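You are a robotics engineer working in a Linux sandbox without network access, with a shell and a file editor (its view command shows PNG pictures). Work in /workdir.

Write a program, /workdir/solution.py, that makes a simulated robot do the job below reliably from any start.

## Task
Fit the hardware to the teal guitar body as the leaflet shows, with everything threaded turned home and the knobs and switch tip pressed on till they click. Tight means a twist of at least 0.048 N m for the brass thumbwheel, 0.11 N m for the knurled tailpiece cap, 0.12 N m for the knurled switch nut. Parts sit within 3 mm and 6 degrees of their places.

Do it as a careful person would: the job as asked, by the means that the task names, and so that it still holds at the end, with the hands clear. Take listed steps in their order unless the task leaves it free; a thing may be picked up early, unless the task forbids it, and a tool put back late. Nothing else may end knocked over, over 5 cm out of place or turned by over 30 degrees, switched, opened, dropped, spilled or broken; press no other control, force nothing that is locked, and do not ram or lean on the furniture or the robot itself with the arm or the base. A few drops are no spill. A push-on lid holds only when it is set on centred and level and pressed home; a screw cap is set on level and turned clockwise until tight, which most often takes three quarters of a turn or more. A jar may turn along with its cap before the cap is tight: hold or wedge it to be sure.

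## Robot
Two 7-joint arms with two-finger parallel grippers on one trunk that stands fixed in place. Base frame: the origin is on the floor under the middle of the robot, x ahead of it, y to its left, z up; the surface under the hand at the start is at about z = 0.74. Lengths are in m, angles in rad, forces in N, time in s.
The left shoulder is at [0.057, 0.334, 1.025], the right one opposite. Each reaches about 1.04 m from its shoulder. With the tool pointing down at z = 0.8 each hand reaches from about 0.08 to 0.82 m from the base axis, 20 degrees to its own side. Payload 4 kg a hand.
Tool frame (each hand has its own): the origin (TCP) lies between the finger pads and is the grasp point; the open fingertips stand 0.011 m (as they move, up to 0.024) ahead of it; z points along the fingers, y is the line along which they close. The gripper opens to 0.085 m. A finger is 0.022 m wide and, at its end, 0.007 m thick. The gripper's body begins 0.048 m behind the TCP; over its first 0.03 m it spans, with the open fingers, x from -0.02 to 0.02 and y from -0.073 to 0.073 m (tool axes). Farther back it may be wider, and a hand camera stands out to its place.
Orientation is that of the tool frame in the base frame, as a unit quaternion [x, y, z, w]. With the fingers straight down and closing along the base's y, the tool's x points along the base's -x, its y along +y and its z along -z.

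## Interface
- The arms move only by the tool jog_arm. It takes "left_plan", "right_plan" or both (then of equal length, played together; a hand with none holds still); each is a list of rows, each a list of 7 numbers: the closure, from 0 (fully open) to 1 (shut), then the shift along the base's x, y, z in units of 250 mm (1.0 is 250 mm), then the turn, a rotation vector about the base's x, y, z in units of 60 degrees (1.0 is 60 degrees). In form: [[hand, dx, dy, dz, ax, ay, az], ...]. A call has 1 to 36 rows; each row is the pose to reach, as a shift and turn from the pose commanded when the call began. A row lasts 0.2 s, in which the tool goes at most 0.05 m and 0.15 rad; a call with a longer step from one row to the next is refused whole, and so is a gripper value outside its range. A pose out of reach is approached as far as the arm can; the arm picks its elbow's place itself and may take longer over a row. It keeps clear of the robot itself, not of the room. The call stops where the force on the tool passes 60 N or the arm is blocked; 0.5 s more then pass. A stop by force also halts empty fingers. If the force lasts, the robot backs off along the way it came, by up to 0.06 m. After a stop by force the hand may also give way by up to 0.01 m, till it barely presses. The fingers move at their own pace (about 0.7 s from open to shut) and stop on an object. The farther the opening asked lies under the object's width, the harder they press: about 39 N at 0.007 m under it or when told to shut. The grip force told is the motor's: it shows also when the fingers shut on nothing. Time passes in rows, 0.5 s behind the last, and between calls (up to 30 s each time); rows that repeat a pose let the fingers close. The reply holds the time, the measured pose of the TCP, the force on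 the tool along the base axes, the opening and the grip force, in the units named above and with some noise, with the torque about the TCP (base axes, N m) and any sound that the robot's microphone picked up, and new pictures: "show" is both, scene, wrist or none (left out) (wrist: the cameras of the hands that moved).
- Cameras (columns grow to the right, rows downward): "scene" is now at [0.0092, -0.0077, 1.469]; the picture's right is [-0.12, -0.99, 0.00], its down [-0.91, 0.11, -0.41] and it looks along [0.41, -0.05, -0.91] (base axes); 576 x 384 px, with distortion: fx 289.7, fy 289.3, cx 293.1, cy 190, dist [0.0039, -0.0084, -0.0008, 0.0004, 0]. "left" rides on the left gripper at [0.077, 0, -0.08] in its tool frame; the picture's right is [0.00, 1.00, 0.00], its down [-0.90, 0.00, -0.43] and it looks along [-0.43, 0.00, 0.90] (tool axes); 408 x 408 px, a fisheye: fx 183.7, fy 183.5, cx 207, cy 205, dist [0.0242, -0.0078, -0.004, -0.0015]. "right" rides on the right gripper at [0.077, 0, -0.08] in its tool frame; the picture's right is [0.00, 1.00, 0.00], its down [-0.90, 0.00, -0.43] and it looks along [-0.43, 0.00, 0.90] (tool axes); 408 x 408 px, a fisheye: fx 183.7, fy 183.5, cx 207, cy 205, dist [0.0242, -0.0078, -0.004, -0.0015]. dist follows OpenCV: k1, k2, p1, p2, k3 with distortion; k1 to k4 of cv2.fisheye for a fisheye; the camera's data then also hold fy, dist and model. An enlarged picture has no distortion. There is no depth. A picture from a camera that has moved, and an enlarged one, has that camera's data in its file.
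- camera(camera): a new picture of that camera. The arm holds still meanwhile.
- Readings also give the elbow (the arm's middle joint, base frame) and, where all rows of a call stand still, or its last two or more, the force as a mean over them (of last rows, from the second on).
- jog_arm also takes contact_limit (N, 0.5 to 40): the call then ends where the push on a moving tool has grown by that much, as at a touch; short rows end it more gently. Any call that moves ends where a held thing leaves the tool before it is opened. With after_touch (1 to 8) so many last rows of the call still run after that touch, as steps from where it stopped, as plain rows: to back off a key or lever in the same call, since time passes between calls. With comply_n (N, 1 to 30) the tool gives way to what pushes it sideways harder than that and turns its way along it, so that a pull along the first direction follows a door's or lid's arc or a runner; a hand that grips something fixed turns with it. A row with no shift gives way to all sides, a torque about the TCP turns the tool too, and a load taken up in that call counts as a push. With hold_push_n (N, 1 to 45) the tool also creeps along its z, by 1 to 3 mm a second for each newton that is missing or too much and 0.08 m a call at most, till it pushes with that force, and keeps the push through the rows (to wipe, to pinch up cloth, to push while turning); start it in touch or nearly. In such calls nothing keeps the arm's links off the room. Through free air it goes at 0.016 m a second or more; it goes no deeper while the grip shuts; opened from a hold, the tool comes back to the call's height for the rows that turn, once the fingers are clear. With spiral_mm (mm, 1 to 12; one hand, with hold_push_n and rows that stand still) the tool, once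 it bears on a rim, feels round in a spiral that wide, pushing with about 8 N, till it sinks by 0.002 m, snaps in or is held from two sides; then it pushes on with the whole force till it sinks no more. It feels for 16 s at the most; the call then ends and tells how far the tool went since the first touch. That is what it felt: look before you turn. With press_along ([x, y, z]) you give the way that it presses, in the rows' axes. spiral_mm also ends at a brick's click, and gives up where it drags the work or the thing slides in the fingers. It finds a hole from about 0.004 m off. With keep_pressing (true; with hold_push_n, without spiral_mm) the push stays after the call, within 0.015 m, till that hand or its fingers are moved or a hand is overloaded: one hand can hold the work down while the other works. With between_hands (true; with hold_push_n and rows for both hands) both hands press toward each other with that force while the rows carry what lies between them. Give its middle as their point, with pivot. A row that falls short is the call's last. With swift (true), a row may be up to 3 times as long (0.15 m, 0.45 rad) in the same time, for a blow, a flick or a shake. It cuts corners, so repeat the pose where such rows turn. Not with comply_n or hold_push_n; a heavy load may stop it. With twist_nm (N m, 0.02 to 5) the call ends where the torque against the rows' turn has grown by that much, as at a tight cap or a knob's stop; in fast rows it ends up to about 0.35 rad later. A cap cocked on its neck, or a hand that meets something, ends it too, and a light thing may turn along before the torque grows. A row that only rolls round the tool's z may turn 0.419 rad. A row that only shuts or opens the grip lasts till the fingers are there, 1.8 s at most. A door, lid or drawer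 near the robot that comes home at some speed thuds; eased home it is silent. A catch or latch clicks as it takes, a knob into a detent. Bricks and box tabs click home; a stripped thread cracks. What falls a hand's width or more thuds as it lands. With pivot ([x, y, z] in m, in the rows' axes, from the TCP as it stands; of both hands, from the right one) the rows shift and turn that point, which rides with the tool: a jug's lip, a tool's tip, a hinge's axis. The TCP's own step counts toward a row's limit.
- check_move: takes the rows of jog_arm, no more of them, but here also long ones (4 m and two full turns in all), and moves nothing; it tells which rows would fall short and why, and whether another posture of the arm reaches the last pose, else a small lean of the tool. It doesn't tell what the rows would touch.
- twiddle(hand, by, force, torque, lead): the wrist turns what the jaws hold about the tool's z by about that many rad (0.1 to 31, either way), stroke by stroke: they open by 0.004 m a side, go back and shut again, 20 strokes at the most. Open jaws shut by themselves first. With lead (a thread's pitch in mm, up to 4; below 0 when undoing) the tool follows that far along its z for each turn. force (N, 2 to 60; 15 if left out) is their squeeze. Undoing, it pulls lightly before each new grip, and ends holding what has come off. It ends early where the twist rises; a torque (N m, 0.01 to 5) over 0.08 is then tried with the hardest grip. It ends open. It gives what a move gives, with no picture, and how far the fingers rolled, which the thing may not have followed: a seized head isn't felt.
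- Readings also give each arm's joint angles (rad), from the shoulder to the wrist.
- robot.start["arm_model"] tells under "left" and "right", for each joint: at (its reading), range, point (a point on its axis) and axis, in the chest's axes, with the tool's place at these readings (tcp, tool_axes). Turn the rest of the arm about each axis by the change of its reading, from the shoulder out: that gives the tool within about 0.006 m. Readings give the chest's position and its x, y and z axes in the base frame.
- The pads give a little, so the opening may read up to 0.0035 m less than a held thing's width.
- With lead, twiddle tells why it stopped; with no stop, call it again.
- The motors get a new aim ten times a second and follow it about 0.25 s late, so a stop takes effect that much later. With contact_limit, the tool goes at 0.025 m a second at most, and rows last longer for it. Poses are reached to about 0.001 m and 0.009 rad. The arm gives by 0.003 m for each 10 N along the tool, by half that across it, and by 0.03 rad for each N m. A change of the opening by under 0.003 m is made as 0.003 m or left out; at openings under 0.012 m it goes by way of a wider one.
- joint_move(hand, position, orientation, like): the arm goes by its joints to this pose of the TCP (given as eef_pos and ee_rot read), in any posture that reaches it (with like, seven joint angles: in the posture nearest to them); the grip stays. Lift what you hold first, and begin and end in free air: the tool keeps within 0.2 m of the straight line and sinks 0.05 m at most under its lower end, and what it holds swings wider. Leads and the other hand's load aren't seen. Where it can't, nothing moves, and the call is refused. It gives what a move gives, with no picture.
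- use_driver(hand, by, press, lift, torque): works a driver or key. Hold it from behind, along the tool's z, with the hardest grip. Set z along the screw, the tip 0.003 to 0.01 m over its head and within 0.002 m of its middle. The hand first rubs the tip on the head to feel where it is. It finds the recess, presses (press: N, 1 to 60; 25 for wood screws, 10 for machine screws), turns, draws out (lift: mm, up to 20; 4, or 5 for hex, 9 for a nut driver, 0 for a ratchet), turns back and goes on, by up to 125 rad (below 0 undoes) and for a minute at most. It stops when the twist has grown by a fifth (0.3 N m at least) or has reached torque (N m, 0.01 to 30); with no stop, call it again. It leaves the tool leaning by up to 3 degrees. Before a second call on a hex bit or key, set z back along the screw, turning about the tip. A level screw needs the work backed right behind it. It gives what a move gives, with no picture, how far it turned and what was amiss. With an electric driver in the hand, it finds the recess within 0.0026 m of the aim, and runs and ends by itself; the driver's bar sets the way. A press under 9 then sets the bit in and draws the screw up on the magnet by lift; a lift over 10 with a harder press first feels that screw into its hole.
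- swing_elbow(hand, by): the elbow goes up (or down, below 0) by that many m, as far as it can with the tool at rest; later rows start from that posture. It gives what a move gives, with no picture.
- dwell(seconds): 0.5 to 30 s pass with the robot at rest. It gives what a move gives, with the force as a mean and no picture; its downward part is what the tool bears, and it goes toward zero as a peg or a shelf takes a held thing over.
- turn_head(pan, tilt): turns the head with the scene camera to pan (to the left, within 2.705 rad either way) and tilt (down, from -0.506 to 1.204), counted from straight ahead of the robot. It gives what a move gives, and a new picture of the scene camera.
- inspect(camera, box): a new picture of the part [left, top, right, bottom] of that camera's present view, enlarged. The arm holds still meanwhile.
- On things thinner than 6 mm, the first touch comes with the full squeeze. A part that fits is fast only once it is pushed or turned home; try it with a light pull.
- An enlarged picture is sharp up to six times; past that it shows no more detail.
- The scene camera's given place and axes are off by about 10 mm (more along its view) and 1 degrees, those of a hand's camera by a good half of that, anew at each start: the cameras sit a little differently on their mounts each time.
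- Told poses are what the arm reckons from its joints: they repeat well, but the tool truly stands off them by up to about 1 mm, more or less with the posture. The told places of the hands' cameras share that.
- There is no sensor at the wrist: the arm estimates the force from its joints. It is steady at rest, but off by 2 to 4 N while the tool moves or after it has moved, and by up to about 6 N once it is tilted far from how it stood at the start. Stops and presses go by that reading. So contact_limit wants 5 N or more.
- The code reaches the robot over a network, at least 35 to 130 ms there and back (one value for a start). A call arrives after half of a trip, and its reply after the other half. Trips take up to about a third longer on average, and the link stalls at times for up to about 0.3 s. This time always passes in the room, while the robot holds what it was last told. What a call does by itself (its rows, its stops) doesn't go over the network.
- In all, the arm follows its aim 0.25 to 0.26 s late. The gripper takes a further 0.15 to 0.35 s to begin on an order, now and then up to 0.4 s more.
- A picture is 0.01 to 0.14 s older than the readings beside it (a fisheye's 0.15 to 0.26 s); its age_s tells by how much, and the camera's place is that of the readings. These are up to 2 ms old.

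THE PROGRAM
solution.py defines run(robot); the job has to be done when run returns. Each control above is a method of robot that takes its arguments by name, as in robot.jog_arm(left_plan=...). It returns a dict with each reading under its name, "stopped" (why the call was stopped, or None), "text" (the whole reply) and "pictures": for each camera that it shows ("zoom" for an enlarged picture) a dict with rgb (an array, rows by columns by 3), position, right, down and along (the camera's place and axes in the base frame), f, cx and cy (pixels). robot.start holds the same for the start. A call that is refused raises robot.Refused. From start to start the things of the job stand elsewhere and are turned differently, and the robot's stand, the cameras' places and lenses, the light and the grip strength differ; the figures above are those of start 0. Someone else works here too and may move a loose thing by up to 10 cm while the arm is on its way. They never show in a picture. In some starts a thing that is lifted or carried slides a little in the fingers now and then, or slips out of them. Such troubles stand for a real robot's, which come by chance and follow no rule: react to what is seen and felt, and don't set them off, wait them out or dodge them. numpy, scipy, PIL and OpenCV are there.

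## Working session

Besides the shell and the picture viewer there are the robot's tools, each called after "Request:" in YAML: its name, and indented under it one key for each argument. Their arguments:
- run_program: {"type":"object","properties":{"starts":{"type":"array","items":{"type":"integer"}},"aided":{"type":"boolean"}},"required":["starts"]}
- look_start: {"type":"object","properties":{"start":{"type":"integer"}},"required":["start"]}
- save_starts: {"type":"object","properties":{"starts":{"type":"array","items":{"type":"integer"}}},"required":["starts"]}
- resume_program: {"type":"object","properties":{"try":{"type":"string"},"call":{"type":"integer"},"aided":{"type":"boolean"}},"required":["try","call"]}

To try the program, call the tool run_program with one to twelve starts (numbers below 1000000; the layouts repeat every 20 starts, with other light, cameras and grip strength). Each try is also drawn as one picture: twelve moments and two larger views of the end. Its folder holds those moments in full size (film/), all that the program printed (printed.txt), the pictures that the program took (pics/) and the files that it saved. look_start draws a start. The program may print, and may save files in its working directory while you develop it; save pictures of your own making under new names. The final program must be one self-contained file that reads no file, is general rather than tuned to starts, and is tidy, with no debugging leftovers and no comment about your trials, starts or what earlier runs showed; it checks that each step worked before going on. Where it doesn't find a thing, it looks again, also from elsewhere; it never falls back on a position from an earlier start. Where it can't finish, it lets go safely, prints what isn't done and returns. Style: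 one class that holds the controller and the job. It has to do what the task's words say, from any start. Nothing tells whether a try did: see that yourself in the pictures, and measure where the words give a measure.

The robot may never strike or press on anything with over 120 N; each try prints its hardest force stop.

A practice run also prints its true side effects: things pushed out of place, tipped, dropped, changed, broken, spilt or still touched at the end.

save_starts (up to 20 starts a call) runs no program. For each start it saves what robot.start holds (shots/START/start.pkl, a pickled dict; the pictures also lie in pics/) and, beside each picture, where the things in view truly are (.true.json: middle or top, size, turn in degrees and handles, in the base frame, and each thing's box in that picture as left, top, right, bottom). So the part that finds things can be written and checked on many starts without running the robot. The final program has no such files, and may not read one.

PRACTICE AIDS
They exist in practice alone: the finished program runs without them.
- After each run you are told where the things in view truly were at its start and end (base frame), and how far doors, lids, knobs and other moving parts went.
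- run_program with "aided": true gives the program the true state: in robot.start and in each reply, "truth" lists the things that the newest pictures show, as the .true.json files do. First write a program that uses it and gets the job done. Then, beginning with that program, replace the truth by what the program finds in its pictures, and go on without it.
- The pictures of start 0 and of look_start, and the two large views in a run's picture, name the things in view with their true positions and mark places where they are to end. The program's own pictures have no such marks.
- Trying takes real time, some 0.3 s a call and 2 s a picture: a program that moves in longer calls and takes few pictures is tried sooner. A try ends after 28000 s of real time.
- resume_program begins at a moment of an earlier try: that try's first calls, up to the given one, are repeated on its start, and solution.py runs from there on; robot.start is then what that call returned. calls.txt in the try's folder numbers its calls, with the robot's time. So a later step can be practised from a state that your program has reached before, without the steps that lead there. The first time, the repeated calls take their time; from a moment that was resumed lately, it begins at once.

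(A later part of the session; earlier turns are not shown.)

```bash
cd /workdir && cat src/see.py
```

```text
    # ------------------------------------------------------------ looking

    def camera(self, hand):
        return self.tool(hand) @ CAMERA_MOUNT @ inverse(self.correction[hand])

    def look(self, hand, points=None, margin=8.0):
        """A picture from a hand's camera at rest, enlarged to the points if any are given."""
        if self.state["time"] - self.moved_at < 0.4:
            self.rest()
        if points is None:
            picture = self.call("camera", camera=hand)["pictures"][hand]
        else:
            seen, size = apply(inverse(self.camera(hand)), np.atleast_2d(points)), np.array(self.fisheye[hand].size)
            pixels = np.clip(project(self.fisheye[hand], seen), 0, size)
            pad = margin * self.fisheye[hand].fx / np.linalg.norm(seen, axis=1).min()
            half = np.clip(np.ptp(pixels, axis=0).max() / 2 + pad, 34, 140)
            middle = np.clip((pixels.min(axis=0) + pixels.max(axis=0)) / 2, half, size - half)
            box = [int(round(v)) for v in (*(middle - half), *(middle + half))]
            picture = self.call("inspect", camera=hand, box=box)["pictures"]["zoom"]
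        image, grain = prepare(picture["rgb"])
        told = camera_pose(picture)
        tool = told @ inverse(CAMERA_MOUNT)
        change = tool[:3, 3] - self.tool(hand)[:3, 3]
        self.bias[hand] += change
        self.aim[hand] = shift(*change) @ self.aim[hand]
        return Record(stop=self.moved_at, told=told, tool=tool, camera=told @ inverse(self.correction[hand]),
                      width=self.width(hand), lens=lens_of(picture), rgb=picture["rgb"], image=image, grain=grain)

    def station(self, hand, eye, yaw=0.0, lean=0.0):
        """Takes a hand's camera to `eye`, or as near as there is reach and room."""
        T = upright((0, 0, 0), yaw, lean)
        T = within_reach(hand, placed(T, np.array(eye, float) - apply(T, CAMERA_MOUNT[:3, 3])), 30)
        self.travel(hand, within_reach(hand, self.raised(hand, T, 15), 10))

    def views_round(self, hand, points, yaw, margin=8.0):
        """Enlarged views of some points from two places, the tool pointing down with that yaw."""
        middle, views = (points.min(axis=0) + points.max(axis=0)) / 2, []
        for offset in ((-28, 50, 190), (12, -50, 190)):
            self.station(hand, middle + apply(spin(z=yaw), offset), yaw)
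            views.append(self.look(hand, points, margin))
        return views

    def glimpse_body(self, view):
        """Lays the body's outline over what is teal in a wide picture: its pose and how well it fits."""
        cell, camera = 4.0, view.camera
        x, y = np.meshgrid(np.arange(100, 1000, cell), np.arange(-600, 600, cell), indexing="ij")
        pixels = project(view.lens, apply(inverse(camera), np.dstack([x, y, np.full(x.shape, self.table + 38)])))
        r, g, b = (sample(view.image, pixels) + 3).transpose(2, 0, 1)
        teal = np.clip((g / r - 1.15) / 0.25, 0, 1) * (b < 1.2 * g) * in_frame(view.lens, pixels)
        best = 0.0, None
        for yaw in np.radians(np.arange(0, 360, 3)):
            corners = apply(spin(z=yaw), OUTLINE)[:, 1::-1] / cell + 65
            shape = cv2.fillPoly(np.zeros((131, 131), np.float32), [np.int32(corners * 16)], 1.0, shift=4)
            template = (2 * shape - cv2.dilate(shape, np.ones((11, 11), np.uint8))) / shape.sum()
            match = cv2.filter2D(teal.astype(np.float32), -1, template, borderType=cv2.BORDER_CONSTANT)
            i = np.unravel_index(match.argmax(), match.shape)
            if match[i] > best[0]:
                best = match[i], shift(x[i], y[i], self.table + BODY_HEIGHT) @ spin(z=yaw)
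        return best

    def find_body(self, hand):
        for eye in ((480, 40, 1150), (420, 200, 1180), (420, -120, 1180), (620, 40, 1180)):
            self.station(hand, eye)
            share, T = self.glimpse_body(self.look(hand))
            if share > 0.55:
                return self.move_body(T)
        raise Setback("the guitar body wasn't found")

    def calibrate(self, hand):
        """Finds how the camera truly sits on the hand, from its own fingers and from the body's fittings."""
        fingers, views = [], []
        stops = (((55, -60, 230), 0.0, 85), ((110, 110, 290), 0.0, 50), ((-20, 50, 200), -0.9 * SIDE[hand], 16))
        for i, (eye, yaw, width) in enumerate(stops):
            self.open_to(hand, width)
            self.station(hand, apply(self.body, eye), yaw)
            self.rest(1.0)
            points, tangents = finger_edges(self.width(hand))
            view = self.look(hand, apply(self.tool(hand), points), 12)
            fingers.append(Record(view=view, points=points, tangents=tangents, chain=["camera", inverse(CAMERA_MOUNT)]))
            for x, y, half in ((0, -105, 72), (-40, 5, 72), (-45, 122, 82)):
                views.append((self.look(hand, apply(self.body, (x, y, 0)), half), f"stop {i}"))
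        priors = {"camera": (np.eye(4), [8] * 3 + [0.012] * 3)}
        found = {"camera": best_move(fingers, {"camera": np.eye(4)}, "camera", [np.eye(4)], lattice(15, 15, 18, 1.5), 1.0)}
        found = adjust(fingers, found, priors, (2, 1.5, 1, 0.7, 0.5))
        self.correction[hand] = found["camera"]

        def sightings():
            for view, _ in views:
                view.camera = view.told @ inverse(found["camera"])
            seen = [sight(view, BODY, found["body"], step=2.0) for view, _ in views]
            for s, (view, stop) in zip(seen, views):
                s.chain = ["camera", inverse(view.told), stop, "body"]
            return seen

        found.update({stop: np.eye(4) for _, stop in views}, body=self.body)
        turns = [spin(z=a) for a in np.radians(np.arange(-4.5, 4.6, 1.5))]
        found["body"] = best_move(sightings(), found, "body", turns, lattice(15, 15, 6, 3.0), 2.0)
        priors["body"] = (found["body"], [5, 5, 5, 1e-4, 1e-4, 0.05])
        found = adjust(fingers + sightings(), found, priors, (5, 4, 3, 2, 2, 1.5))
        priors.update({stop: (np.eye(4), [0.1] * 3 + [1e-6] * 3) for _, stop in views})
        seen = sightings()
        found = adjust(fingers + seen, found, priors, (1.5, 1, 0.7, 0.5, 0.5))
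        self.note("calibrated", hand, twist_of(found["camera"]) * [1, 1, 1, 200, 200, 200], twist_of(found["body"]), support(fingers, found), support(seen, found), [found[f"stop {i}"][:3, 3] for i in range(3)])
        if min(support(fingers, found), support(seen, found)) < 0.35:
            raise Setback(f"the {hand} camera couldn't be calibrated")
        self.correction[hand], self.body = found["camera"], found["body"]
        self.table = self.body[2, 3] - BODY_HEIGHT

    def move_body(self, T):
        """Takes a new pose for the body, and for all that is fitted to it."""
        for seat in self.seats:
            if seat.part:
                seat.part.pose = T @ inverse(self.body) @ seat.part.pose
        self.body = T

    def fitted(self, skip=None):
        return [(seat.kind.solids, seat.part.pose) for seat in self.seats if seat.part and seat is not skip]

    def fit_body(self, views, spot, radius, search, others=()):
        """The body's pose as the things round one spot on it give it, and how well the views bear it out."""
        centre = self.body @ shift(*spot[:2])
        things = [(BODY, self.body)] + (self.fitted() if radius > 100 else [])

        def sightings(at):
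            moved = at @ inverse(centre)
            covers = [(solids, moved @ T) for solids, T in self.fitted()]
            seen = []
            for view, (solids, T) in itertools.product(views, things):
                s = sight(view, solids, moved @ T, ("body", inverse(centre) @ T), 1.0 + radius // 100,
                          [*others, *covers] if solids is BODY else [*others, (BODY, moved @ self.body)])
                near = np.linalg.norm(apply(inverse(centre) @ T, s.points)[:, :2], axis=1) < radius
                s.points, s.tangents = s.points[near], s.tangents[near]
                seen.append(s)
            return seen

        seen, coarse = sightings(centre), search > 8
        turns = [spin(z=a) for a in np.radians(np.arange(-4.5, 4.6, 1.5) if coarse else [0])]
        start = best_move(seen, {"body": centre}, "body", turns, lattice(search, search, 0, 2 if coarse else 0.5), 1.5 if coarse else 0.3)
        priors = {"body": (start, [3, 3, 0.7, 1e-5, 1e-5, 0.03 if coarse else 0.003])}
        found = adjust(seen, {"body": start}, priors, (3, 2, 1.5) if coarse else (1.5, 1))
        seen = sightings(found["body"])
        found = adjust(seen, found, priors, (1, 0.7, 0.5))
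        return found["body"] @ inverse(centre) @ self.body, support(seen, found)

    def refind_body(self, hand):
        self.find_body(hand)
        views = []
        for eye in ((55, -60, 290), (20, 90, 290)):
            self.station(hand, apply(self.body, eye))
            views += [self.look(hand, apply(self.body, (-30, y, 0)), 105) for y in (-70, 100)]
        body, fit = self.fit_body(views, np.zeros(2), 250, 16)
        self.note("body refound", twist_of(body), fit)
        self.show("body", views, [(BODY, body)])
        if fit < 0.3:
            raise Setback("the guitar body wasn't made out")
        self.move_body(body)

    def survey(self, hand, low, high, height=370.0):
        """Enlarged pictures of a rectangle of the bench from three places above it."""
        counts = np.ceil((high - low) / 175 - 0.05).astype(int)
        size, views = (high - low) / counts, []
        for offset in ((0.055, -0.26), (0.055, 0.26), (-0.16, 0)):
            self.station(hand, (*((low + high) / 2 + height * np.array(offset)), self.table + height))
            for cell in np.ndindex(*counts):
                corners = [(*(low + size * np.add(cell, c)), self.table + 12) for c in np.ndindex(2, 2)]
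                views.append(self.look(hand, corners, 3))
        return views

    def side_of(self, hand):
        """The stretch of bench beside the body that holds a hand's parts."""
        near, far = (200, 510) if hand == "left" else (-545, -215)
        return self.body[:2, 3] + (-200, near), self.body[:2, 3] + (315, far)

    def floors(self, spot=None):
        over_body = spot is not None and beyond_rim(self.body, spot) < 130
        return [self.table, self.table + BOARD_HEIGHT] + [self.body[2, 3]] * over_body

    def possible(self, kind, T):
        """Whether a part could be there: borne by something, in nothing else, and not taken for one there before."""
        filling, middle = filling_of(kind, T), middle_of(kind, T)
        taken = inside(BODY, apply(inverse(self.body), filling), 0.5) * 2.5
        for part in self.parts:
            if part.pose is not None:
                taken += inside(part.kind.solids, apply(inverse(part.pose), filling), 0.5)
        errors = sum(other is kind and norm(middle - spot) < 5 for other, spot in self.mirages)
        return taken.mean() < 0.25 and errors < 2 and self.headroom([outline_of(kind, T)], [3]).min() < 11

    def as_it_fell(self, part, T):
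        """Which way up a part is that looks the same either way, judging by the way in which it has toppled."""
        if part.sided:
            axis = part.last_pose[:3, 2]
            return righted(part.kind, T, axis - 0.05 * UP * (axis @ (middle_of(part.kind, T) - middle_of(part.kind, part.last_pose))))
        return righted(part.kind, T, UP + 0.3 * unit(T[:3, 3] - self.boards[part.kind.hand][:3, 3]))

    def seek(self, chart, views, parts, floors, effort=0, least=0.38):
        """Gives those parts their poses that a survey shows."""
        for found in find_parts(chart, views, [part.kind for part in parts], floors, self.possible, effort, least):
            part = next(part for part in parts if part.kind is found.kind and part.pose is None)
            part.pose = self.as_it_fell(part, found.pose)
            self.note("found", part.kind.name, middle_of(part.kind, part.pose), "tilt", math.degrees(tilt_of(part.pose)), "fit", found.support, "effort", effort)

    def take_stock(self, hand):
        """Finds the board, the parts and the rag on one side."""
        low, high = self.side_of(hand)
        self.open_to(hand, FULL_OPEN)
        views = self.survey(hand, low, high)
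        chart = chart_of(views, low - 15, high + 15, self.table + 14)
        board, fit = find_board(chart, views, self.table)
        if fit < 0.3:
            raise Setback(f"the {hand} board wasn't found")
        self.boards[hand] = placed(board, (*board[:2, 3], self.table))
        self.fixtures += find_rag(views, low, high + (150, 0), self.table)
        self.seek(chart, views, [part for part in self.parts if part.kind.hand == hand and part.pose is None], self.floors())
        self.show("stock", views, [(p.kind.solids, p.pose) for p in self.parts if p.pose is not None and p.kind.hand == hand])

    def search(self, hand, part):
        """Looks for a part round where it was last seen, then farther, then all over; less fussily each time."""
        centre, height = self.body[:2, 3], 370 - 30 * (part.misses % 3)
        areas = [(*self.side_of(hand), height, 1), (centre + (-200, -20), centre + (230, 230), height, 1),
                 (centre + (-200, -230), centre + (230, 20), height, 1)]
        if part.last_pose is not None:
            spot = middle_of(part.kind, part.last_pose)[:2]
            areas = [(spot - r, spot + r, h, 2) for r, h in ((85, 270), (170, 340))] + areas
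        self.open_to(hand, FULL_OPEN)
        for low, high, height, most in areas:
            views = self.survey(hand, low, high, height)
            chart = chart_of(views, low - 15, high + 15, self.table + 14)
            for effort in range(1, most + 1):
                if part.pose is None:
                    self.seek(chart, views, [part], self.floors((low + high) / 2), effort, max(0.63 - 0.08 * part.searches, 0.38))
            self.show("search", views, [(part.kind.solids, part.pose)] * (part.pose is not None))
            if part.pose is not None:
                return
        part.misses += 1
        part.searches += 1
        raise Setback(f"the {part.kind.name} wasn't found")
```

```bash
cd /workdir && cat src/grasp.py
```

```text
    # ------------------------------------------------------------ picking up and setting down

    def plan_grasp(self, hand, part):
        return self.choose(hand, grasps_of(part.kind, part.pose), part)

    def lose(self, part):
        if part.pose is not None:
            part.last_pose = part.pose
        part.pose = None

    def locate(self, part, views, search):
        """Brings a loose part's pose up to date from close views, or gives it up as lost."""
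        kind, floors = part.kind, floors_for(part.kind, self.floors(part.pose[:3, 3]))
        centre = shift(*middle_of(kind, part.pose))
        link = inverse(centre) @ part.pose
        seen = [sight(view, kind.solids, part.pose, ("thing", link), 2.0) for view in views]
        turns = [spin(z=a) for a in np.radians(np.arange(-12, 13, 3) if tilt_of(link) > 0.3 or not kind.round else [0])]
        moved = best_move(seen, {"thing": centre}, "thing", turns, lattice(search, search, 2, 1.0), 0.8) @ link
        near = [z for z in floors if abs(z - outline_of(kind, part.pose)[:, 2].min()) < 12] or floors
        others = [(p.kind.solids, p.pose) for p in self.parts if p is not part and p.pose is not None
                  and norm(p.pose[:3, 3] - centre[:3, 3]) < kind.half[0] + p.kind.half[0] + 5]
        pose, fit = max((settle(kind, T, views, near, others) for T in (part.pose, moved)), key=lambda found: found[1])
        self.note("examined", kind.name, middle_of(kind, pose), middle_of(kind, pose) - centre[:3, 3], "tilt", math.degrees(tilt_of(pose)), "fit", fit, "colour", off_colour(kind, colour_of(kind, pose, views)))
        self.show("examine", views, [(kind.solids, pose)])
        fit -= 0.25 * off_colour(kind, colour_of(kind, pose, views))
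        if fit < max(0.62 - 0.06 * part.searches, 0.45):
            self.mirages.append((kind, centre[:3, 3]))
            part.misses += 1
            self.lose(part)
            raise Setback(f"the {kind.name} isn't where it was expected")
        part.last_pose = part.pose if part.sided else part.last_pose
        part.pose = self.as_it_fell(part, pose)

    def pick(self, hand, part):
        """Takes up a loose part. Tells whether it is held so that it can go straight to its place."""
        kind = part.kind
        grasp = self.plan_grasp(hand, part)
        yaw = split_yaw(grasp.tool)[0] if grasp and part.misses % 2 == 0 else easy_yaw(hand, part.pose[:3, 3]) + 0.8 * math.sin(2 * part.misses)
        self.open_to(hand, grasp.widths[0] if grasp else FULL_OPEN)
        views = self.views_round(hand, outline_of(kind, part.pose), yaw, 12)
        self.locate(part, views, 9)
        grasp = self.plan_grasp(hand, part) or self.make_room(hand, part)
        if grasp is None:
            raise Setback(f"there was no room for the fingers at the {kind.name}")
        self.open_to(hand, grasp.widths[0])
        depth = tip_reach(grasp.widths[1]) - outline_of(kind, inverse(grasp.tool) @ part.pose)[:, 2].min()
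        self.travel(hand, self.raised(hand, grasp.tool @ shift(z=-depth - 7), 3, 2))
        views = [self.look(hand, outline_of(kind, part.pose), 10)]
        pose, fit = max((fit_part(kind, part.pose, views, STEADY, (reach, reach * 0.7, 1.2, 0.7, 0.5)) for reach in (1.5, 3.5)),
                        key=lambda found: found[1])
        self.note("hover", middle_of(kind, pose) - middle_of(kind, part.pose), "fit", fit, "yaw, tip", split_yaw(grasp.tool), "cost", grasp.cost, grasp.widths, grasp.direct, "depth", depth)
        self.show("hover", views[-1:], [(kind.solids, pose)])
        if fit < 0.45:
            part.misses += 1
            if fit < 0.25:
                self.lose(part)
            raise Setback(f"the {kind.name} has moved")
        if other_way_round(kind, pose, views):
            part.pose = upended(kind, pose)
            raise Setback(f"the {kind.name} lies the other way round")
        goal, part.pose = pose @ inverse(part.pose) @ grasp.tool, pose
        short = self.feel(hand, goal, 4)
        if short > max(min(depth / 3, 3), 1.8):
            part.misses += 1
            raise Setback(f"the fingers met something above the {kind.name}")
        self.grip(hand, grasp.squeeze)
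        self.note("gripped", self.width(hand), self.state[hand + "_grasp_force"], "short", short, twist_of(inverse(goal) @ self.tool(hand)) * [1, 1, 1, 57, 57, 57])
        part.in_hand, part.span = between_pads(kind, inverse(self.tool(hand)) @ pose), grasp.widths[1]
        self.held[hand], part.pose, part.last_pose = part, None, pose
        if not self.holding(hand):
            part.misses += 1
            raise Setback(f"the fingers missed the {kind.name}")
        if abs(middle_of(kind, pose)[2] - kind.height / 2 - self.table - BOARD_HEIGHT - STAND_HEIGHT) < 2 and kind.height < 7:
            self.fixtures.append(prism(apply(pose, kind.outline * (0.8, 0.8, 0))))
        self.move(hand, shift(z=10) @ self.aim[hand], pace=0.2)
        return grasp.direct

    def fit_held(self, hand, view):
        """Finds how a part truly sits in the fingers. Tells how far that is from what was thought."""
        part = self.held[hand]
        kind, centre = part.kind, shift(*middle_of(part.kind, part.in_hand))
        link, solids = inverse(centre) @ part.in_hand, kind.solids
        if kind is PAD:
            solids = [block(*np.where(np.abs(part.in_hand[1, :2]) > 0.7, view.width / 2, kind.half), 0.5, 0, kind.wall[1])]

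        def sighting(at):
            return [sight(view, solids, view.tool @ at @ link, (view.tool, "held", link), 1.0)]

        def fitted(start, spread):
            found = {"held": start}
            for reaches in ((2, 1.5), (1, 0.7, 0.5)):
                seen = sighting(found["held"])
                found = adjust(seen, found, {"held": (start, np.array(spread))}, reaches)
            return found["held"] @ link, support(seen, found)

        yaw = 1e-4 if kind.round else 0.005
        in_hand, fit = fitted(centre, [1, 0.3, 0.3, 0.003, 0.02, yaw])
        turns = [spin(y=a) for a in np.radians(np.arange(-40, 41, 5 if kind.round else 2.5))]
        slid = best_move(sighting(centre), {"held": centre}, "held", turns, lattice(14, 0, 10, 1.0), 0.6)
        slid, slid_fit = fitted(slid, [3, 0.5, 3, 0.01, 0.1, 2 * yaw])
        self.note("in hand", middle_of(kind, in_hand) - centre[:3, 3], np.degrees(turn_of(in_hand @ inverse(part.in_hand))), fit, "| slid", middle_of(kind, slid) - centre[:3, 3], np.degrees(turn_of(slid @ inverse(part.in_hand))), slid_fit, "w", self.width(hand))
        if slid_fit > fit + 0.06 + 0.25 * norm(turn_of(slid @ inverse(in_hand))):
            in_hand, fit = slid, slid_fit
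        self.show("held", [view], [(solids, view.tool @ in_hand)])
        if fit < 0.45:
            raise Setback(f"the {kind.name} wasn't made out in the fingers")
        change = np.linalg.norm(outline_of(kind, in_hand) - outline_of(kind, part.in_hand), axis=1).max()
        part.in_hand = in_hand
        return change

    def let_go(self, hand, gap=4.0):
        part = self.held[hand]
        part.pose = self.tool(hand) @ part.in_hand
        self.grip(hand, part.span + 2 * gap)
        self.held[hand] = None
        self.back_off(hand)

    def set_down(self, hand):
        """Puts the held part on a free spot of its board, as nearly upright as the hand can lean."""
        part, board = self.held[hand], self.boards[hand]
        kind, floor = part.kind, board[2, 3] + BOARD_HEIGHT
        plan = landing(kind, part.in_hand, part.span)
        turn = np.cross(plan.up, -UP)
        level = DOWN @ pose(turn=turn * math.acos(-plan.up[2]) / max(norm(turn), 1e-9))
        lying = level @ part.in_hand
        level = shift(*-middle_of(kind, lying)[:2], plan.fall - outline_of(kind, lying)[:, 2].min()) @ level
        spots = apply(board, lattice(120, 60, 0, 20.0) + (0, 0, BOARD_HEIGHT + 1))
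        free = (self.headroom(list(spots[:, None]), kind.half[0] + np.arange(5, 50, 10)) > 0).sum(axis=0)
        costs = 3.0 * (5 - free) + 30 * (free == 0) + np.linalg.norm(spots - board[:3, 3], axis=1) / 60
        options = []
        for i, yaw in itertools.product(costs.argsort()[:30], np.arange(24) * math.pi / 12):
            tool = shift(*spots[i, :2], floor) @ spin(z=yaw) @ level
            turned = abs(wrap(heading((tool @ part.in_hand)[:3, 2]) - easy_yaw(hand, spots[i]))) * (plan.tilt > kind.rights)
            folded = max(370 - norm(to_wrist(hand, tool)), 0)
            options.append(Record(tool=tool, widths=(part.span + 3,), cost=costs[i] + 1.5 * turned + 0.08 * folded))
        spot = self.choose(hand, options)
        if spot is None:
            raise Setback(f"there is no room to set the {kind.name} down")
        self.note("setting down", kind.name, "lean", math.degrees(math.acos(-plan.up[2])), "tilt", plan.tilt, "fall", plan.fall, "yaw, tip", split_yaw(spot.tool), spot.tool[:3, 3], "cost", spot.cost)
        self.carry(hand, self.raised(hand, shift(z=12) @ spot.tool, 8, 2))
        self.feel(hand, shift(z=-0.8) @ spot.tool, 2, limit=15.0)
        self.note("touched down", self.tool(hand)[2, 3] - spot.tool[2, 3], self.state[hand + "_joint angles"], self.width(hand), self.state[hand + "_ft_force"])
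        self.let_go(hand, 1.6 if abs(plan.up[1]) > 0.3 else 4)
        if plan.up[2] > -0.7:
            self.cramped.add(hand)
        tilt = 0 if plan.tilt <= kind.rights else min(kind.rests, key=lambda rest: abs(rest - plan.tilt))
        part.pose = part.last_pose = lying_level(kind, part.pose, tilt, floor)

    def nudge_body(self, hand, spot, way):
        """Slides the body a little with the sides of the open fingers on its rim at a spot. Tells whether they had room."""
        tips = (*spot[:2], self.table + 29 + tip_reach(50))
        options = [Record(tool=upright(tips - gap * way, heading(side * way)), widths=(50,), cost=gap / 4, gap=gap)
                   for side in (1, -1) for gap in (18, 22, 26)]
        start = self.choose(hand, options)
        if start is not None:
            self.open_to(hand, 50)
            self.travel(hand, self.raised(hand, start.tool, 5, 14))
            self.move(hand, start.tool, pace=0.2)
            self.move(hand, shift(*(start.gap - 11 + NUDGE) * way) @ start.tool, pace=0.06)
            self.note("nudged", self.state[hand + "_ft_force"], start.gap)
            self.nudged += NUDGE * way
            self.move_body(shift(*NUDGE * way) @ self.body)
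            self.move(hand, start.tool, pace=0.3)
            self.refind_body(hand)
        return start is not None

    def drag(self, hand, part, step):
        """Slides a loose part over what it lies on, with the fingertips pressed on its top."""
        top = (*middle_of(part.kind, part.pose)[:2], outline_of(part.kind, part.pose)[:, 2].max() + tip_reach(12))
        tools, shares = [upright(top, yaw) for yaw in np.arange(12) * math.pi / 6], np.linspace(0, 1, int(norm(step) / 5) + 3)
        sweep = [np.vstack([apply(T, gripper_skin(12)) + share * step for share in shares[::2]]) for T in tools]
        rooms = self.headroom(sweep, [3], part)[0]
        start = self.choose(hand, [Record(tool=T, widths=(12,), cost=0) for T, room in zip(tools, rooms) if room > 0], part)
        if start is None:
            part.misses += 1
            raise Setback(f"the {part.kind.name} can't be slid")
        self.open_to(hand, 12)
        self.travel(hand, self.raised(hand, start.tool, 6, 3))
        pressed = shift(z=-5.5) @ start.tool
        self.jog(hand, self.path(hand, [pressed], 0.08))
        self.jog(hand, [shift(*share * step) @ pressed for share in shares])
        self.note("dragged", step, self.tool(hand)[:3, 3] - start.tool[:3, 3] - step, self.state[hand + "_ft_force"])
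        part.pose = shift(*step) @ part.pose
        self.back_off(hand)

    def ledges(self, spot):
        """Poses along the edges of the surface that bears a spot, with x pointing outward."""
        board = min(self.boards.values(), key=lambda T: norm(T[:3, 3] - spot))
        if spot[2] > self.body[2, 3] - POCKET_DEPTH / 2:
            edges = zip(apply(self.body, OUTLINE), apply(self.body, OUTLINE[1:]))
        elif spot[2] > self.table + BODY_HEIGHT / 2:
            edges = [apply(self.body, POCKET_MOUTH)]
        elif spot[2] > self.table + BOARD_HEIGHT / 2:
            edges = [apply(board, np.c_[edge, (BOARD_HEIGHT,) * 2]) for edge in BOARD_EDGES]
        else:
            edges = [np.array([(board[0, 3] - BENCH_FRONT, spot[1] + y, self.table) for y in (200, -200)])]
        return [shift(*(a + share * (b - a))) @ spin(z=heading(b - a) - math.pi / 2)
                for a, b in edges for share in np.linspace(0, 1, int(norm(b - a) / 20) + 3)[1:-1]]

    def nearest_ledge(self, hand, part):
        """The edge to which a flat part is best slid, and the yaw of the tool that takes it there."""
        spot, ledges, options = part.pose[:3, 3], self.ledges(part.pose[:3, 3]), []
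        ways = np.array([np.linspace(spot, ledge[:3, 3], 24) for ledge in ledges])
        ways[..., 2] = spot[2] + 1.5
        blocked = (self.headroom(list(ways.reshape(-1, 1, 3)), (14, 21), part) < 0).reshape(2, len(ledges), -1)
        for i, (ledge, share) in enumerate(zip(ledges, blocked.mean(axis=(0, 2)))):
            way = ledge[:3, 3] - spot
            cost = norm(way) * (0.05 + 3 * share) + 3 * (1 - unit(way) @ ledge[:3, 0]) + 3 * part.misses * math.sin(i * part.misses) ** 2
            options += [Record(tool=upright(apply(ledge, (12, 0, 1 + tip_reach(38))), heading(side * ledge[:3, 0])),
                               widths=(38,), cost=cost, ledge=ledge, side=side) for side in (1, -1)]
        return self.choose(hand, options, part)

    def overhang(self, hand, part):
        """Slides a washer, which gives the pads no hold where it lies flat, out over an edge.

        Over a low edge it tips and can be taken as usual. At a high one it stays level: the grasp for that is given.
        """
        plan, level = self.nearest_ledge(hand, part), part.pose[2, 3]
        if plan is None:
            return None
        ledge, search = plan.ledge, 18 if plan.ledge[2, 3] < self.table + 1 else 6
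        inset = -9 if abs(ledge[2, 3] - self.table - BOARD_HEIGHT) < 1 else 2.0
        self.note("ledge", ledge[:3, 3], heading(ledge[:3, 0]), plan.cost, plan.side)
        for _ in range(9):
            self.open_to(hand, 40)
            views = self.views_round(hand, outline_of(part.kind, part.pose), heading(plan.side * ledge[:3, 0]), 30)
            self.locate(part, views, 9)
            if tilt_of(part.pose) > 0.2 or abs(part.pose[2, 3] - level) > 4:
                return self.plan_grasp(hand, part)
            step = (apply(ledge, (-search - 6, 0, 0)) - part.pose[:3, 3]) * (1, 1, 0)
            at = apply(inverse(ledge), part.pose[:3, 3])
            if at[0] > -search - 12 and abs(at[1]) < 12:
                (ledge, fit), search = fit_ledge(views, ledge @ shift(y=at[1]), search), 3
                at = apply(inverse(ledge), part.pose[:3, 3])
                self.note("ledge seen", ledge[:3, 3], heading(ledge[:3, 0]), "fit", fit, "washer at", at)
                self.show("ledge", views, [([block(20, 30, 0.5, -1, 0, at=(-20, 0), rims=[1], sides=False)], ledge)])
                if fit < 0.4:
                    raise Setback("the edge beside the washer wasn't made out")
                if inset > 0 and at[0] > -inset - 1.2:
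                    spot = apply(ledge, (12.5 + 0.5 * (part.misses % 3), at[1], tip_reach(28) - 4))
                    return Record(tool=upright(spot, heading(plan.side * ledge[:3, 0])), widths=(38, 28), squeeze=25, direct=True, cost=0)
                step = ledge[:3, 0] * (-inset - at[0])
            self.drag(hand, part, step * min(1, 110 / norm(step)))
        return None

    def make_room(self, hand, part):
        """Deals with a part that the fingers can't get at, by shifting the body, a neighbour or the part itself."""
        if part.kind is WASHER and tilt_of(part.pose) < 0.2:
            return self.overhang(hand, part)
        middle, outline = middle_of(part.kind, part.pose), outline_of(part.kind, part.pose)
        way = unit((self.body[:3, 3] - middle) * (1, 1, 0))
        if 0 < beyond_rim(self.body, middle) < 32 and norm(self.nudged + NUDGE * way) < 1.6 * NUDGE:
            rim = next(spot for spot in middle + np.outer(np.arange(500), way) if beyond_rim(self.body, spot) < 0)
            if self.nudge_body(hand, rim, way):
                return None
        part.misses += 1
        for other in sorted(self.loose(), key=lambda p: math.inf if p.pose is None else norm(p.pose[:3, 3] - middle)):
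            if other is not part and other.pose is not None and norm(other.pose[:3, 3] - middle) < 40 + other.kind.half[0]:
                if self.plan_grasp(hand, other) and other.misses < 2:
                    other.misses += 1
                    self.pick(hand, other)
                    return self.set_down(hand)
        outline[:, 2] = outline[:, 2].min() + 2
        steps = [apply(spin(z=a), (r, 0, 0)) for r in (8, 16, 28) for a in np.arange(12) * math.pi / 6 + part.misses]
        free = (self.headroom([outline + step for step in steps], (1, 5, 10, 15, 20, 30), part) > 0).sum(axis=0)
        return self.drag(hand, part, steps[free.argmax()])

    def loose(self):
        return [part for part in self.parts if not any(seat.part is part for seat in self.seats)]
```

```bash
cd /workdir && cat src/job.py src/end.py devtail.py
```

```text
    # ------------------------------------------------------------ setting in place

    def place_of(self, seat):
        """A seat's pose on the bench. A ring goes round its pickup wherever in the cavity that sits."""
        place = self.body @ seat.pose
        if seat.kind is RING:
            for under in self.seats:
                if under.part and under.kind in (BLACK, SILVER) and (under.pose[:2, 3] == seat.pose[:2, 3]).all():
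                    turn = wrap(heading((inverse(place) @ under.part.pose)[:3, 0]), math.pi)
                    place = placed(place @ spin(z=turn), (*middle_of(under.kind, under.part.pose)[:2], place[2, 3]))
        return place

    def laid_on(self, seat):
        """Where a part comes to rest when it is only laid on its seat."""
        return shift(z=seat.rest - seat.pose[2, 3]) @ self.place_of(seat)

    def plan_entry(self, hand, seat, in_hand, span, angles=None):
        """The tool's pose when it lets a part go on its seat, turned to leave the hand most room."""
        skin, laid, options = gripper_skin(span), self.laid_on(seat), []
        for angle in angles or np.arange(0, 2 * math.pi, math.pi / 12 if seat.kind.round else math.pi):
            tool = laid @ spin(z=angle) @ inverse(in_hand)
            above = max(self.body[2, 3] + 0.5 - apply(tool, skin)[:, 2].min(), 0)
            if above < max(seat.entry - seat.rest - 2, 0.5) and tool[2, 2] < -0.85:
                options.append(Record(tool=shift(z=above) @ tool, widths=(span + 8, span), angle=angle,
                                      foot=seat.rest + above, cost=0))
        return self.choose(hand, options)

    def sight_seat(self, views, seat, search, carried=()):
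        """Brings the body's pose, and that of a pickup in the seat, up to date. Tells whether the views bear it out."""
        spot = seat.pose[:3, 3]
        body, fit = self.fit_body(views, spot, 60, search, carried)
        self.note("target", apply(body, spot) - apply(self.body, spot), math.degrees(turn_of(body @ inverse(self.body))[2]), "fit", fit)
        self.show("target", views[-2:], [(BODY, body)])
        latest = borne_out([sight(views[-1], BODY, body, others=[*carried, *self.fitted()])], {"thing": body})
        if fit < 0.4 or (len(latest) >= 15 and latest.mean() < 0.25):
            return False
        self.move_body(body)
        for under in self.seats:
            if seat.kind is RING and under.part and under.kind in (BLACK, SILVER) and (under.pose[:2, 3] == spot[:2]).all():
                under.part.pose, fit = fit_part(under.kind, under.part.pose, views, LEVEL, others=[(BODY, body), *carried])
                self.note("pickup", twist_of(inverse(self.body @ under.pose) @ under.part.pose), fit)
        return True

    def mouth_of(self, seat):
        """The corners of the space through which a part goes onto its seat."""
        a, b = seat.kind.half
        return apply(self.body @ shift(*seat.pose[:2, 3]), list(itertools.product((-a, a), (-b, b), (0, seat.entry))))

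    def view_seat(self, hand, seat, part):
        """Close views of a seat from the hand, still empty, turned as it will bring the part."""
        grasp, entry = self.plan_grasp(hand, part), None
        if grasp and grasp.direct:
            entry = self.plan_entry(hand, seat, inverse(grasp.tool) @ part.pose, grasp.widths[1])
        self.open_to(hand, FULL_OPEN)
        for attempt in range(2):
            if attempt:
                self.refind_body(hand)
            mouth = self.mouth_of(seat)
            views = self.views_round(hand, mouth, split_yaw(entry.tool)[0] if entry else easy_yaw(hand, mouth[0]), 10)
            if self.sight_seat(views, seat, 5):
                return views
        raise Setback(f"the place for the {seat.kind.name} wasn't made out")

    def line_up(self, hand, seat, views):
        """Brings the held part over its seat, with both in one picture. Gives the plan for lowering it."""
        part, kind = self.held[hand], seat.kind
        top = max([seat.entry] + [s.z[-1] for s in FITTINGS if norm(s.at - seat.pose[:2, 3]) < 3])
        for _ in range(4):
            entry = self.plan_entry(hand, seat, part.in_hand, part.span)
            if entry is None:
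                break
            self.carry(hand, shift(z=top + 9 - entry.foot) @ entry.tool)
            view = self.look(hand, np.vstack([self.mouth_of(seat), outline_of(kind, self.tool(hand) @ part.in_hand)]), 8)
            if self.fit_held(hand, view) < 2.5:
                if not self.sight_seat(views + [view], seat, 0, [(kind.solids, view.tool @ part.in_hand)]):
                    raise Setback("the body has moved")
                entry = self.plan_entry(hand, seat, part.in_hand, part.span, [entry.angle])
                if entry:
                    return entry
        raise Setback(f"the {kind.name} can't go on as it is held")

    def circle(self, hand, radius):
        """Rubs the held part round on what it stands on, so that it can slip in."""
        centre = self.aim[hand]
        rows = [shift(radius * min(i / 3, 1) * math.cos(i * 0.7), radius * min(i / 3, 1) * math.sin(i * 0.7), -3) @ centre for i in range(12)]
        self.jog(hand, rows + [shift(z=-3) @ centre, shift(z=-1) @ centre])

    def insert(self, hand, seat, entry):
        """Lowers the held part onto its seat, feeling round for the way in where it catches, and lets it go."""
        part, kind, clicks = self.held[hand], seat.kind, self.clicks
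        self.move(hand, shift(z=seat.entry + 3 - entry.foot) @ entry.tool, pace=0.15)
        self.note("over entry", twist_of(inverse(entry.tool) @ self.tool(hand)) * [1, 1, 1, 57, 57, 57], "yaw", split_yaw(entry.tool)[0])
        shallow, threaded = seat.entry - entry.foot < 2, bool(seat.twist and kind.flips)
        for radius in (0, 1.2, 2.0, 2.8, 3.6):
            if radius:
                self.circle(hand, radius)
            self.feel(hand, placed(self.aim[hand], (*self.aim[hand][:2, 3], entry.tool[2, 3] - 2 - 2.5 * threaded)), 1.8, 1)
            foot = entry.foot + self.tool(hand)[2, 3] - entry.tool[2, 3]
            self.note("lowered", radius, "foot", foot, "wanted", entry.foot, self.tool(hand)[:2, 3] - entry.tool[:2, 3], self.state[hand + "_ft_force"], self.width(hand))
            entered = foot < (entry.foot + 1.5 if shallow else seat.entry - 1.3)
            if entered and (radius or (foot < entry.foot + 1.8 and not shallow)):
                break
        if not entered or not self.holding(hand):
            raise Setback(f"the {kind.name} didn't go on")
        if threaded and foot < seat.rest - 2.4:
            part.in_hand, part.sided = righted(kind, part.in_hand), True
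            raise Setback(f"the {kind.name} slides over its thread and must be turned over")
        if kind is TIP:
            start = self.aim[hand]
            self.jog(hand, [shift(z=z) @ start for z in np.linspace(0, seat.pose[2, 3] - 8 - foot, 8)])
            self.note("pushed", entry.foot + self.tool(hand)[2, 3] - entry.tool[2, 3], self.state[hand + "_ft_force"], self.clicks - clicks)
            self.jog(hand, [placed(start, (*start[:2, 3], self.tool(hand)[2, 3]))])
        self.let_go(hand)
        self.lay(seat, part, entry.angle)
        seat.felt = seat.pressed and self.clicks > clicks
        seat.fast |= seat.felt

    def lay(self, seat, part, angle=0.0):
        """Takes a part to lie on its seat."""
        part.pose, part.sided = self.laid_on(seat) @ spin(z=angle), False
        seat.part, seat.fast, seat.felt = part, seat.rest == seat.pose[2, 3], False

    def unseat(self, seat, why):
        """Takes a part to be loose again."""
        seat.part.misses += 1
        seat.part = None
        raise Setback(f"the {seat.kind.name} {why}")

    # ------------------------------------------------------------ making fast

    def screw(self, hand, seat):
        """Turns a threaded part down in long light strokes, then tightens it till the wrist feels the twist."""
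        part, span = seat.part, seat.kind.span
        spot = (*part.pose[:2, 3], self.body[2, 3] + seat.tips + tip_reach(span))
        centre = upright(spot, easy_yaw(hand, spot))
        self.open_to(hand, span + 8)
        self.travel(hand, self.raised(hand, centre, 3, 2))
        centre = centre @ spin(z=-SIDE[hand] * self.state[hand + "_joint angles"][6])
        self.move(hand, placed(centre, self.aim[hand][:3, 3]))
        if self.feel(hand, centre, 4) > 2:
            raise Setback(f"the fingers didn't get round the {seat.kind.name}")
        loose, light = self.closure[hand], 1 - (span - 3.5) / FULL_OPEN
        rolls = [(a, 0, loose) for a in 0.385 * np.arange(1, 8)] + [(2.695, 0, light), (2.695, -1, light)]
        rolls += [(a, -1, light) for a in 0.385 * np.arange(6, -8, -1)] + [(-2.695, -1, loose), (-2.695, 0, loose)]
        rolls += [(a, 0, loose) for a in 0.385 * np.arange(-6, 1)]
        for _ in range(5 if part.pose[2, 3] > self.body[2, 3] + seat.pose[2, 3] + 1.5 else 0):
            start = self.aim[hand]
            stopped = self.jog(hand, [start @ shift(z=-down) @ spin(z=-a) for a, down, _ in rolls], [grip for *_, grip in rolls])
            self.note("strokes", stopped, self.tool(hand)[:3, 3] - centre[:3, 3], self.state[hand + "_joint angles"][6], self.state[hand + "_ft_force"])
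            if stopped:
                raise Setback(f"turning the {seat.kind.name} was stopped: {stopped}")
        part.pose = placed(part.pose, (*part.pose[:2, 3], self.body[2, 3] + seat.pose[2, 3]))
        stops = []
        while len(stops) < 6 and stops[-2:] != [True, True]:
            stops.append("twist" in (self.act("twiddle", hand=hand, by=8.0, force=15, torque=seat.twist, lead=0.3) or ""))
            self.aim[hand] = self.tool(hand)
            self.note("twiddled", self.tool(hand)[:3, 3] - centre[:3, 3], self.width(hand))
            self.open_to(hand, span + 9)
            if self.tool(hand)[2, 3] > centre[2, 3] + 0.8 or not stops[-1]:
                self.move(hand, placed(self.aim[hand], centre[:3, 3]))
        self.back_off(hand, 35)
        if not any(stops):
            part.sided = seat.kind.flips
            part.pose = part.last_pose = upended(seat.kind, part.pose) if part.sided else part.pose
            self.unseat(seat, "turns without getting tight")
        if stops[-2:] != [True, True]:
            raise Setback(f"the {seat.kind.name} didn't come tight")
        seat.felt = True

    def press(self, hand, seat):
        """Pushes a knob or the tip on with the shut fingertips till it clicks."""
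        part = seat.part
        spot = (*part.pose[:2, 3], self.body[2, 3] + seat.pose[2, 3] + seat.kind.height + tip_reach(0))
        home = upright(spot, split_yaw(self.aim[hand])[0])
        self.travel(hand, self.raised(hand, home, 6, 12))
        self.grip(hand, 0)
        clicks = self.clicks
        short = self.feel(hand, shift(z=-3.2) @ home, 2, 1)
        self.note("touched top", self.tool(hand)[2, 3] - home[2, 3], short)
        if short < 0.8:
            self.lose(part)
            self.unseat(seat, "has come off")
        for depth in (11, 4, 4, 4, 4, 4):
            stopped = self.jog(hand, [shift(z=-min(2.5 * i, depth)) @ self.aim[hand] for i in range(1, depth // 2 + 2)])
            self.note("pressed", self.tool(hand)[2, 3] - home[2, 3], self.state[hand + "_ft_force"], self.clicks - clicks, stopped)
            if stopped or self.clicks > clicks or self.state[hand + "_ft_force"][2] > 40:
                break
        sunk = self.tool(hand)[2, 3] < home[2, 3] - 0.3
        self.back_off(hand, 55)
        self.open_to(hand, 40)
        seat.felt = self.clicks > clicks
        if not seat.felt and not sunk:
            raise Setback(f"the {seat.kind.name} didn't click")

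    def misplacement(self, kind, T, place):
        """How far off a place a part is, as a share of what is allowed."""
        off = inverse(place) @ righted(kind, T)
        turned = 0 if kind.round else wrap(heading(off[:3, 0]), math.pi)
        return max(norm(middle_of(kind, off) - UP * kind.height / 2) / 3, math.degrees(math.hypot(tilt_of(off), turned)) / 6)

    def check(self, hand, seat):
        """Looks whether a part sits in its place. One that doesn't counts as loose again."""
        part, kind = seat.part, seat.kind
        place = seat.pose if seat.fast else shift(*seat.pose[:2, 3], seat.rest)
        part.pose = placed(part.pose, (*part.pose[:2, 3], self.body[2, 3] + place[2, 3]))
        outline, yaw = outline_of(kind, part.pose), split_yaw(self.aim[hand])[0]
        self.open_to(hand, max(kind.span + 14, 40))
        self.station(hand, middle_of(kind, part.pose) + apply(spin(z=yaw), (45, 0, 160)), yaw)
        views = [self.look(hand, outline, 12)]
        others = [(WOOD, self.body)] + self.fitted(seat)
        pose, fit = fit_part(kind, part.pose, views, LEVEL, others=others)
        self.note("checked", twist_of(inverse(self.body @ place) @ pose)[:3], self.misplacement(kind, pose, self.body @ place), "fit", fit, "colour", off_colour(kind, colour_of(kind, pose, views)))
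        self.show("check", views, [(kind.solids, pose)])
        if fit < 0.72 or self.misplacement(kind, pose, self.body @ place) > 0.6:
            views += self.views_round(hand, outline, yaw, 25)
            body, body_fit = self.fit_body(views, seat.pose[:3, 3], 80, 4)
            if body_fit > 0.5:
                self.move_body(body)
            pose, fit = settle(kind, part.pose, views, [self.body[2, 3] + place[2, 3]], others)
            self.note("checked again", twist_of(inverse(self.body @ place) @ pose) * [1, 1, 1, 57, 57, 57], self.misplacement(kind, pose, self.body @ place), "fit", fit, body_fit)
            self.show("recheck", views, [(kind.solids, pose)])
        if seat.felt:
            return
        if fit < 0.62:
            self.lose(part)
            self.unseat(seat, "isn't in its place")
        part.pose = pose
        if self.misplacement(kind, pose, self.body @ place) > 0.9:
            self.unseat(seat, "doesn't sit right")

    # ------------------------------------------------------------ the job

    def recover(self, hand):
        """Brings a hand out of a setback: clear of the work, with nothing between its fingers."""
        self.rest(1.5)
        part = self.held[hand]
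        if part and not self.holding(hand):
            part.last_pose, part.sided, self.held[hand] = self.tool(hand) @ part.in_hand, False, None
            self.dropped = part
        if self.held[hand] is None:
            self.grip(hand, max(self.width(hand) + 6, part.span + 4 if part else 0))
        if self.headroom([apply(self.tool(hand), self.bulk(hand))], [10]).min() < 12 or part:
            self.back_off(hand)
        if self.held[hand]:
            self.unwind(hand)
            self.set_down(hand)

    def next_part(self, hand, kind):
        """A loose part of that kind: first one that has gone astray, else the easiest to take."""
        loose = [p for p in self.loose() if p.kind is kind]
        astray = [p for p in loose if p.last_pose is not None]
        known = [p for p in loose if p.pose is not None]
        part = min(astray or known or loose, key=lambda p: p.misses + (0 if p.pose is None else tilt_of(p.pose)))
        if part.pose is None:
            self.search(hand, part)
        return part

    def fit(self, hand, seat):
        """Takes a seat as far on toward done as it goes."""
        part, self.dropped = self.dropped, None
        if part and part.kind is seat.kind and norm((part.last_pose - self.place_of(seat))[:2, 3]) < 15:
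            self.lay(seat, part)
            self.check(hand, seat)
        if seat.part is None:
            part = self.next_part(hand, seat.kind)
            views = self.view_seat(hand, seat, part) if tilt_of(part.pose) < 0.8 else None
            if not self.pick(hand, part) or views is None:
                return self.set_down(hand)
            self.insert(hand, seat, self.line_up(hand, seat, views))
        if not seat.fast:
            (self.press if seat.pressed else self.screw)(hand, seat)
            seat.fast = True
        self.check(hand, seat)
        seat.done = True

    def persist(self, hand, step, done, attempts):
        """Repeats a step till it is done, recovering from each setback."""
        shaken = False
        for _ in range(attempts):
            try:
                if shaken:
                    self.recover(hand)
                shaken = False
                self.take_turn(hand)
                step()
            except (Setback, ValueError, cv2.error) as setback:
                print(f"Setback: {setback}.")
                self.note("SETBACK", setback, "" if isinstance(setback, Setback) else traceback.format_exc())
                shaken = True
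            if not shaken and done():
                return True
        return False

    def get_ready(self, hand):
        if hand == HANDS[0]:
            self.find_body(hand)
        self.calibrate(hand)
        if not self.fixtures:
            self.station(hand, (*(self.body[:2, 3] + (40, 0)), self.table + 380), lean=-0.8)
            self.fixtures += find_leaflet(self.look(hand), self.body, self.table)
        self.take_stock(hand)

    def work(self):
        for hand in HANDS:
            if not self.persist(hand, lambda: self.get_ready(hand), lambda: True, 3):
                return
        for seat in self.seats:
            hand = seat.kind.hand
            self.note("=====", seat.kind.name, self.seats.index(seat))
            if not self.persist(hand, lambda: self.fit(hand, seat), lambda: seat.done, 24):
                self.persist(hand, lambda: self.recover(hand), lambda: True, 2)
                return

    def finish(self):
        """Takes both hands clear and tells what is left undone."""
        for hand in sorted(self.working):
            self.persist(hand, lambda: self.park(hand), lambda: True, 3)
        undone = [seat.kind.name for seat in self.seats if not seat.done]
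        print("Not done: " + ", ".join(undone) + "." if undone else "All parts are fitted.")


def run(robot):
    job = GuitarJob(robot)
    job.work()
    job.finish()


import pickle, time, traceback
np.set_printoptions(precision=2, suppress=True, linewidth=220)
LOG = open('log.txt', 'w'); T0 = time.time(); SHOWN = []; CALLS = [0]
def pack(v): return {k: (vars(x) if k == 'lens' else x) for k, x in vars(v).items() if k not in ('image', 'field')}
def _note(self, *words):
    text = ' '.join(f'{w:.2f}' if isinstance(w, float) else f'{w[0]:.2f} {w[1]}' if isinstance(w, tuple) and len(w) == 2 and isinstance(w[1], np.ndarray) else str(w) for w in words)
    print(f"[{self.state['time']:.0f}s {time.time() - T0:.0f}r #{CALLS[0]}]", text, file=LOG, flush=True)
def _show(self, tag, views, items):
    ims = []
    for v in views:
        im = np.ascontiguousarray(cv2.resize(v.rgb[:, :, ::-1], (408, 408)))
        for sol, T in items:
            for u in project(v.lens, apply(inverse(v.camera) @ T, sight(v, sol, T, step=2.0).points)) * 408 / np.array(v.lens.size):
                if abs(u).max() < 1e4: cv2.circle(im, (int(u[0] * 8), int(u[1] * 8)), 4, (255, 0, 255), -1, cv2.LINE_AA, 3)
        ims.append(im)
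    name = f"{len(SHOWN):03d}_{tag}"; SHOWN.append(name)
    cv2.imwrite(name + '.jpg', np.hstack(ims), [1, 88])
    pickle.dump(dict(views=[{**pack(v), 'rgb': cv2.imencode('.jpg', v.rgb, [1, 97, cv2.IMWRITE_JPEG_SAMPLING_FACTOR, cv2.IMWRITE_JPEG_SAMPLING_FACTOR_444])[1]} for v in views], poses=[T for _, T in items], job=snapshot(self)), open(name + '.pkl', 'wb'))
    self.note('  ->', name)
def snapshot(j):
    P = {id(p): i for i, p in enumerate(j.parts)}
    return dict(correction=j.correction, bias=j.bias, aim=j.aim, closure=j.closure, table=j.table, body=j.body, boards=j.boards, fixtures=j.fixtures, working=j.working, nudged=j.nudged,
        held={h: P.get(id(p)) for h, p in j.held.items()}, parts=[{k: v for k, v in vars(p).items() if k != 'kind'} for p in j.parts],
        dropped=P.get(id(j.dropped)), seats=[(P.get(id(s.part)), s.fast, s.done) for s in j.seats], calls=CALLS[0], time=j.state['time'], mirages=[(k.name, s) for k, s in j.mirages])
def restore(j, d):
    for k in ('correction', 'bias', 'aim', 'closure', 'table', 'body', 'boards', 'fixtures', 'working', 'nudged'): setattr(j, k, d[k])
    for p, v in zip(j.parts, d['parts']): vars(p).update(v)
    j.held = {h: None if i is None else j.parts[i] for h, i in d['held'].items()}
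    for s, (i, fast, done) in zip(j.seats, d['seats']): s.part, s.fast, s.done = None if i is None else j.parts[i], fast, done
    return j
def _reply(self, name):
    lines = [l for l in self.state['text'].split('chest axes')[-1].split('\n')[1:] if l and 'so far' not in l and 'head pan' not in l and "force on the tool changed" not in l]
    if lines: self.note('   ', name, lines)
_call = GuitarJob.call
def _counted(self, name, **a):
    r = _call(self, name, **a); CALLS[0] += 1; return r
GuitarJob.note, GuitarJob.show, GuitarJob.note_reply, GuitarJob.call = _note, _show, _reply, _counted
```

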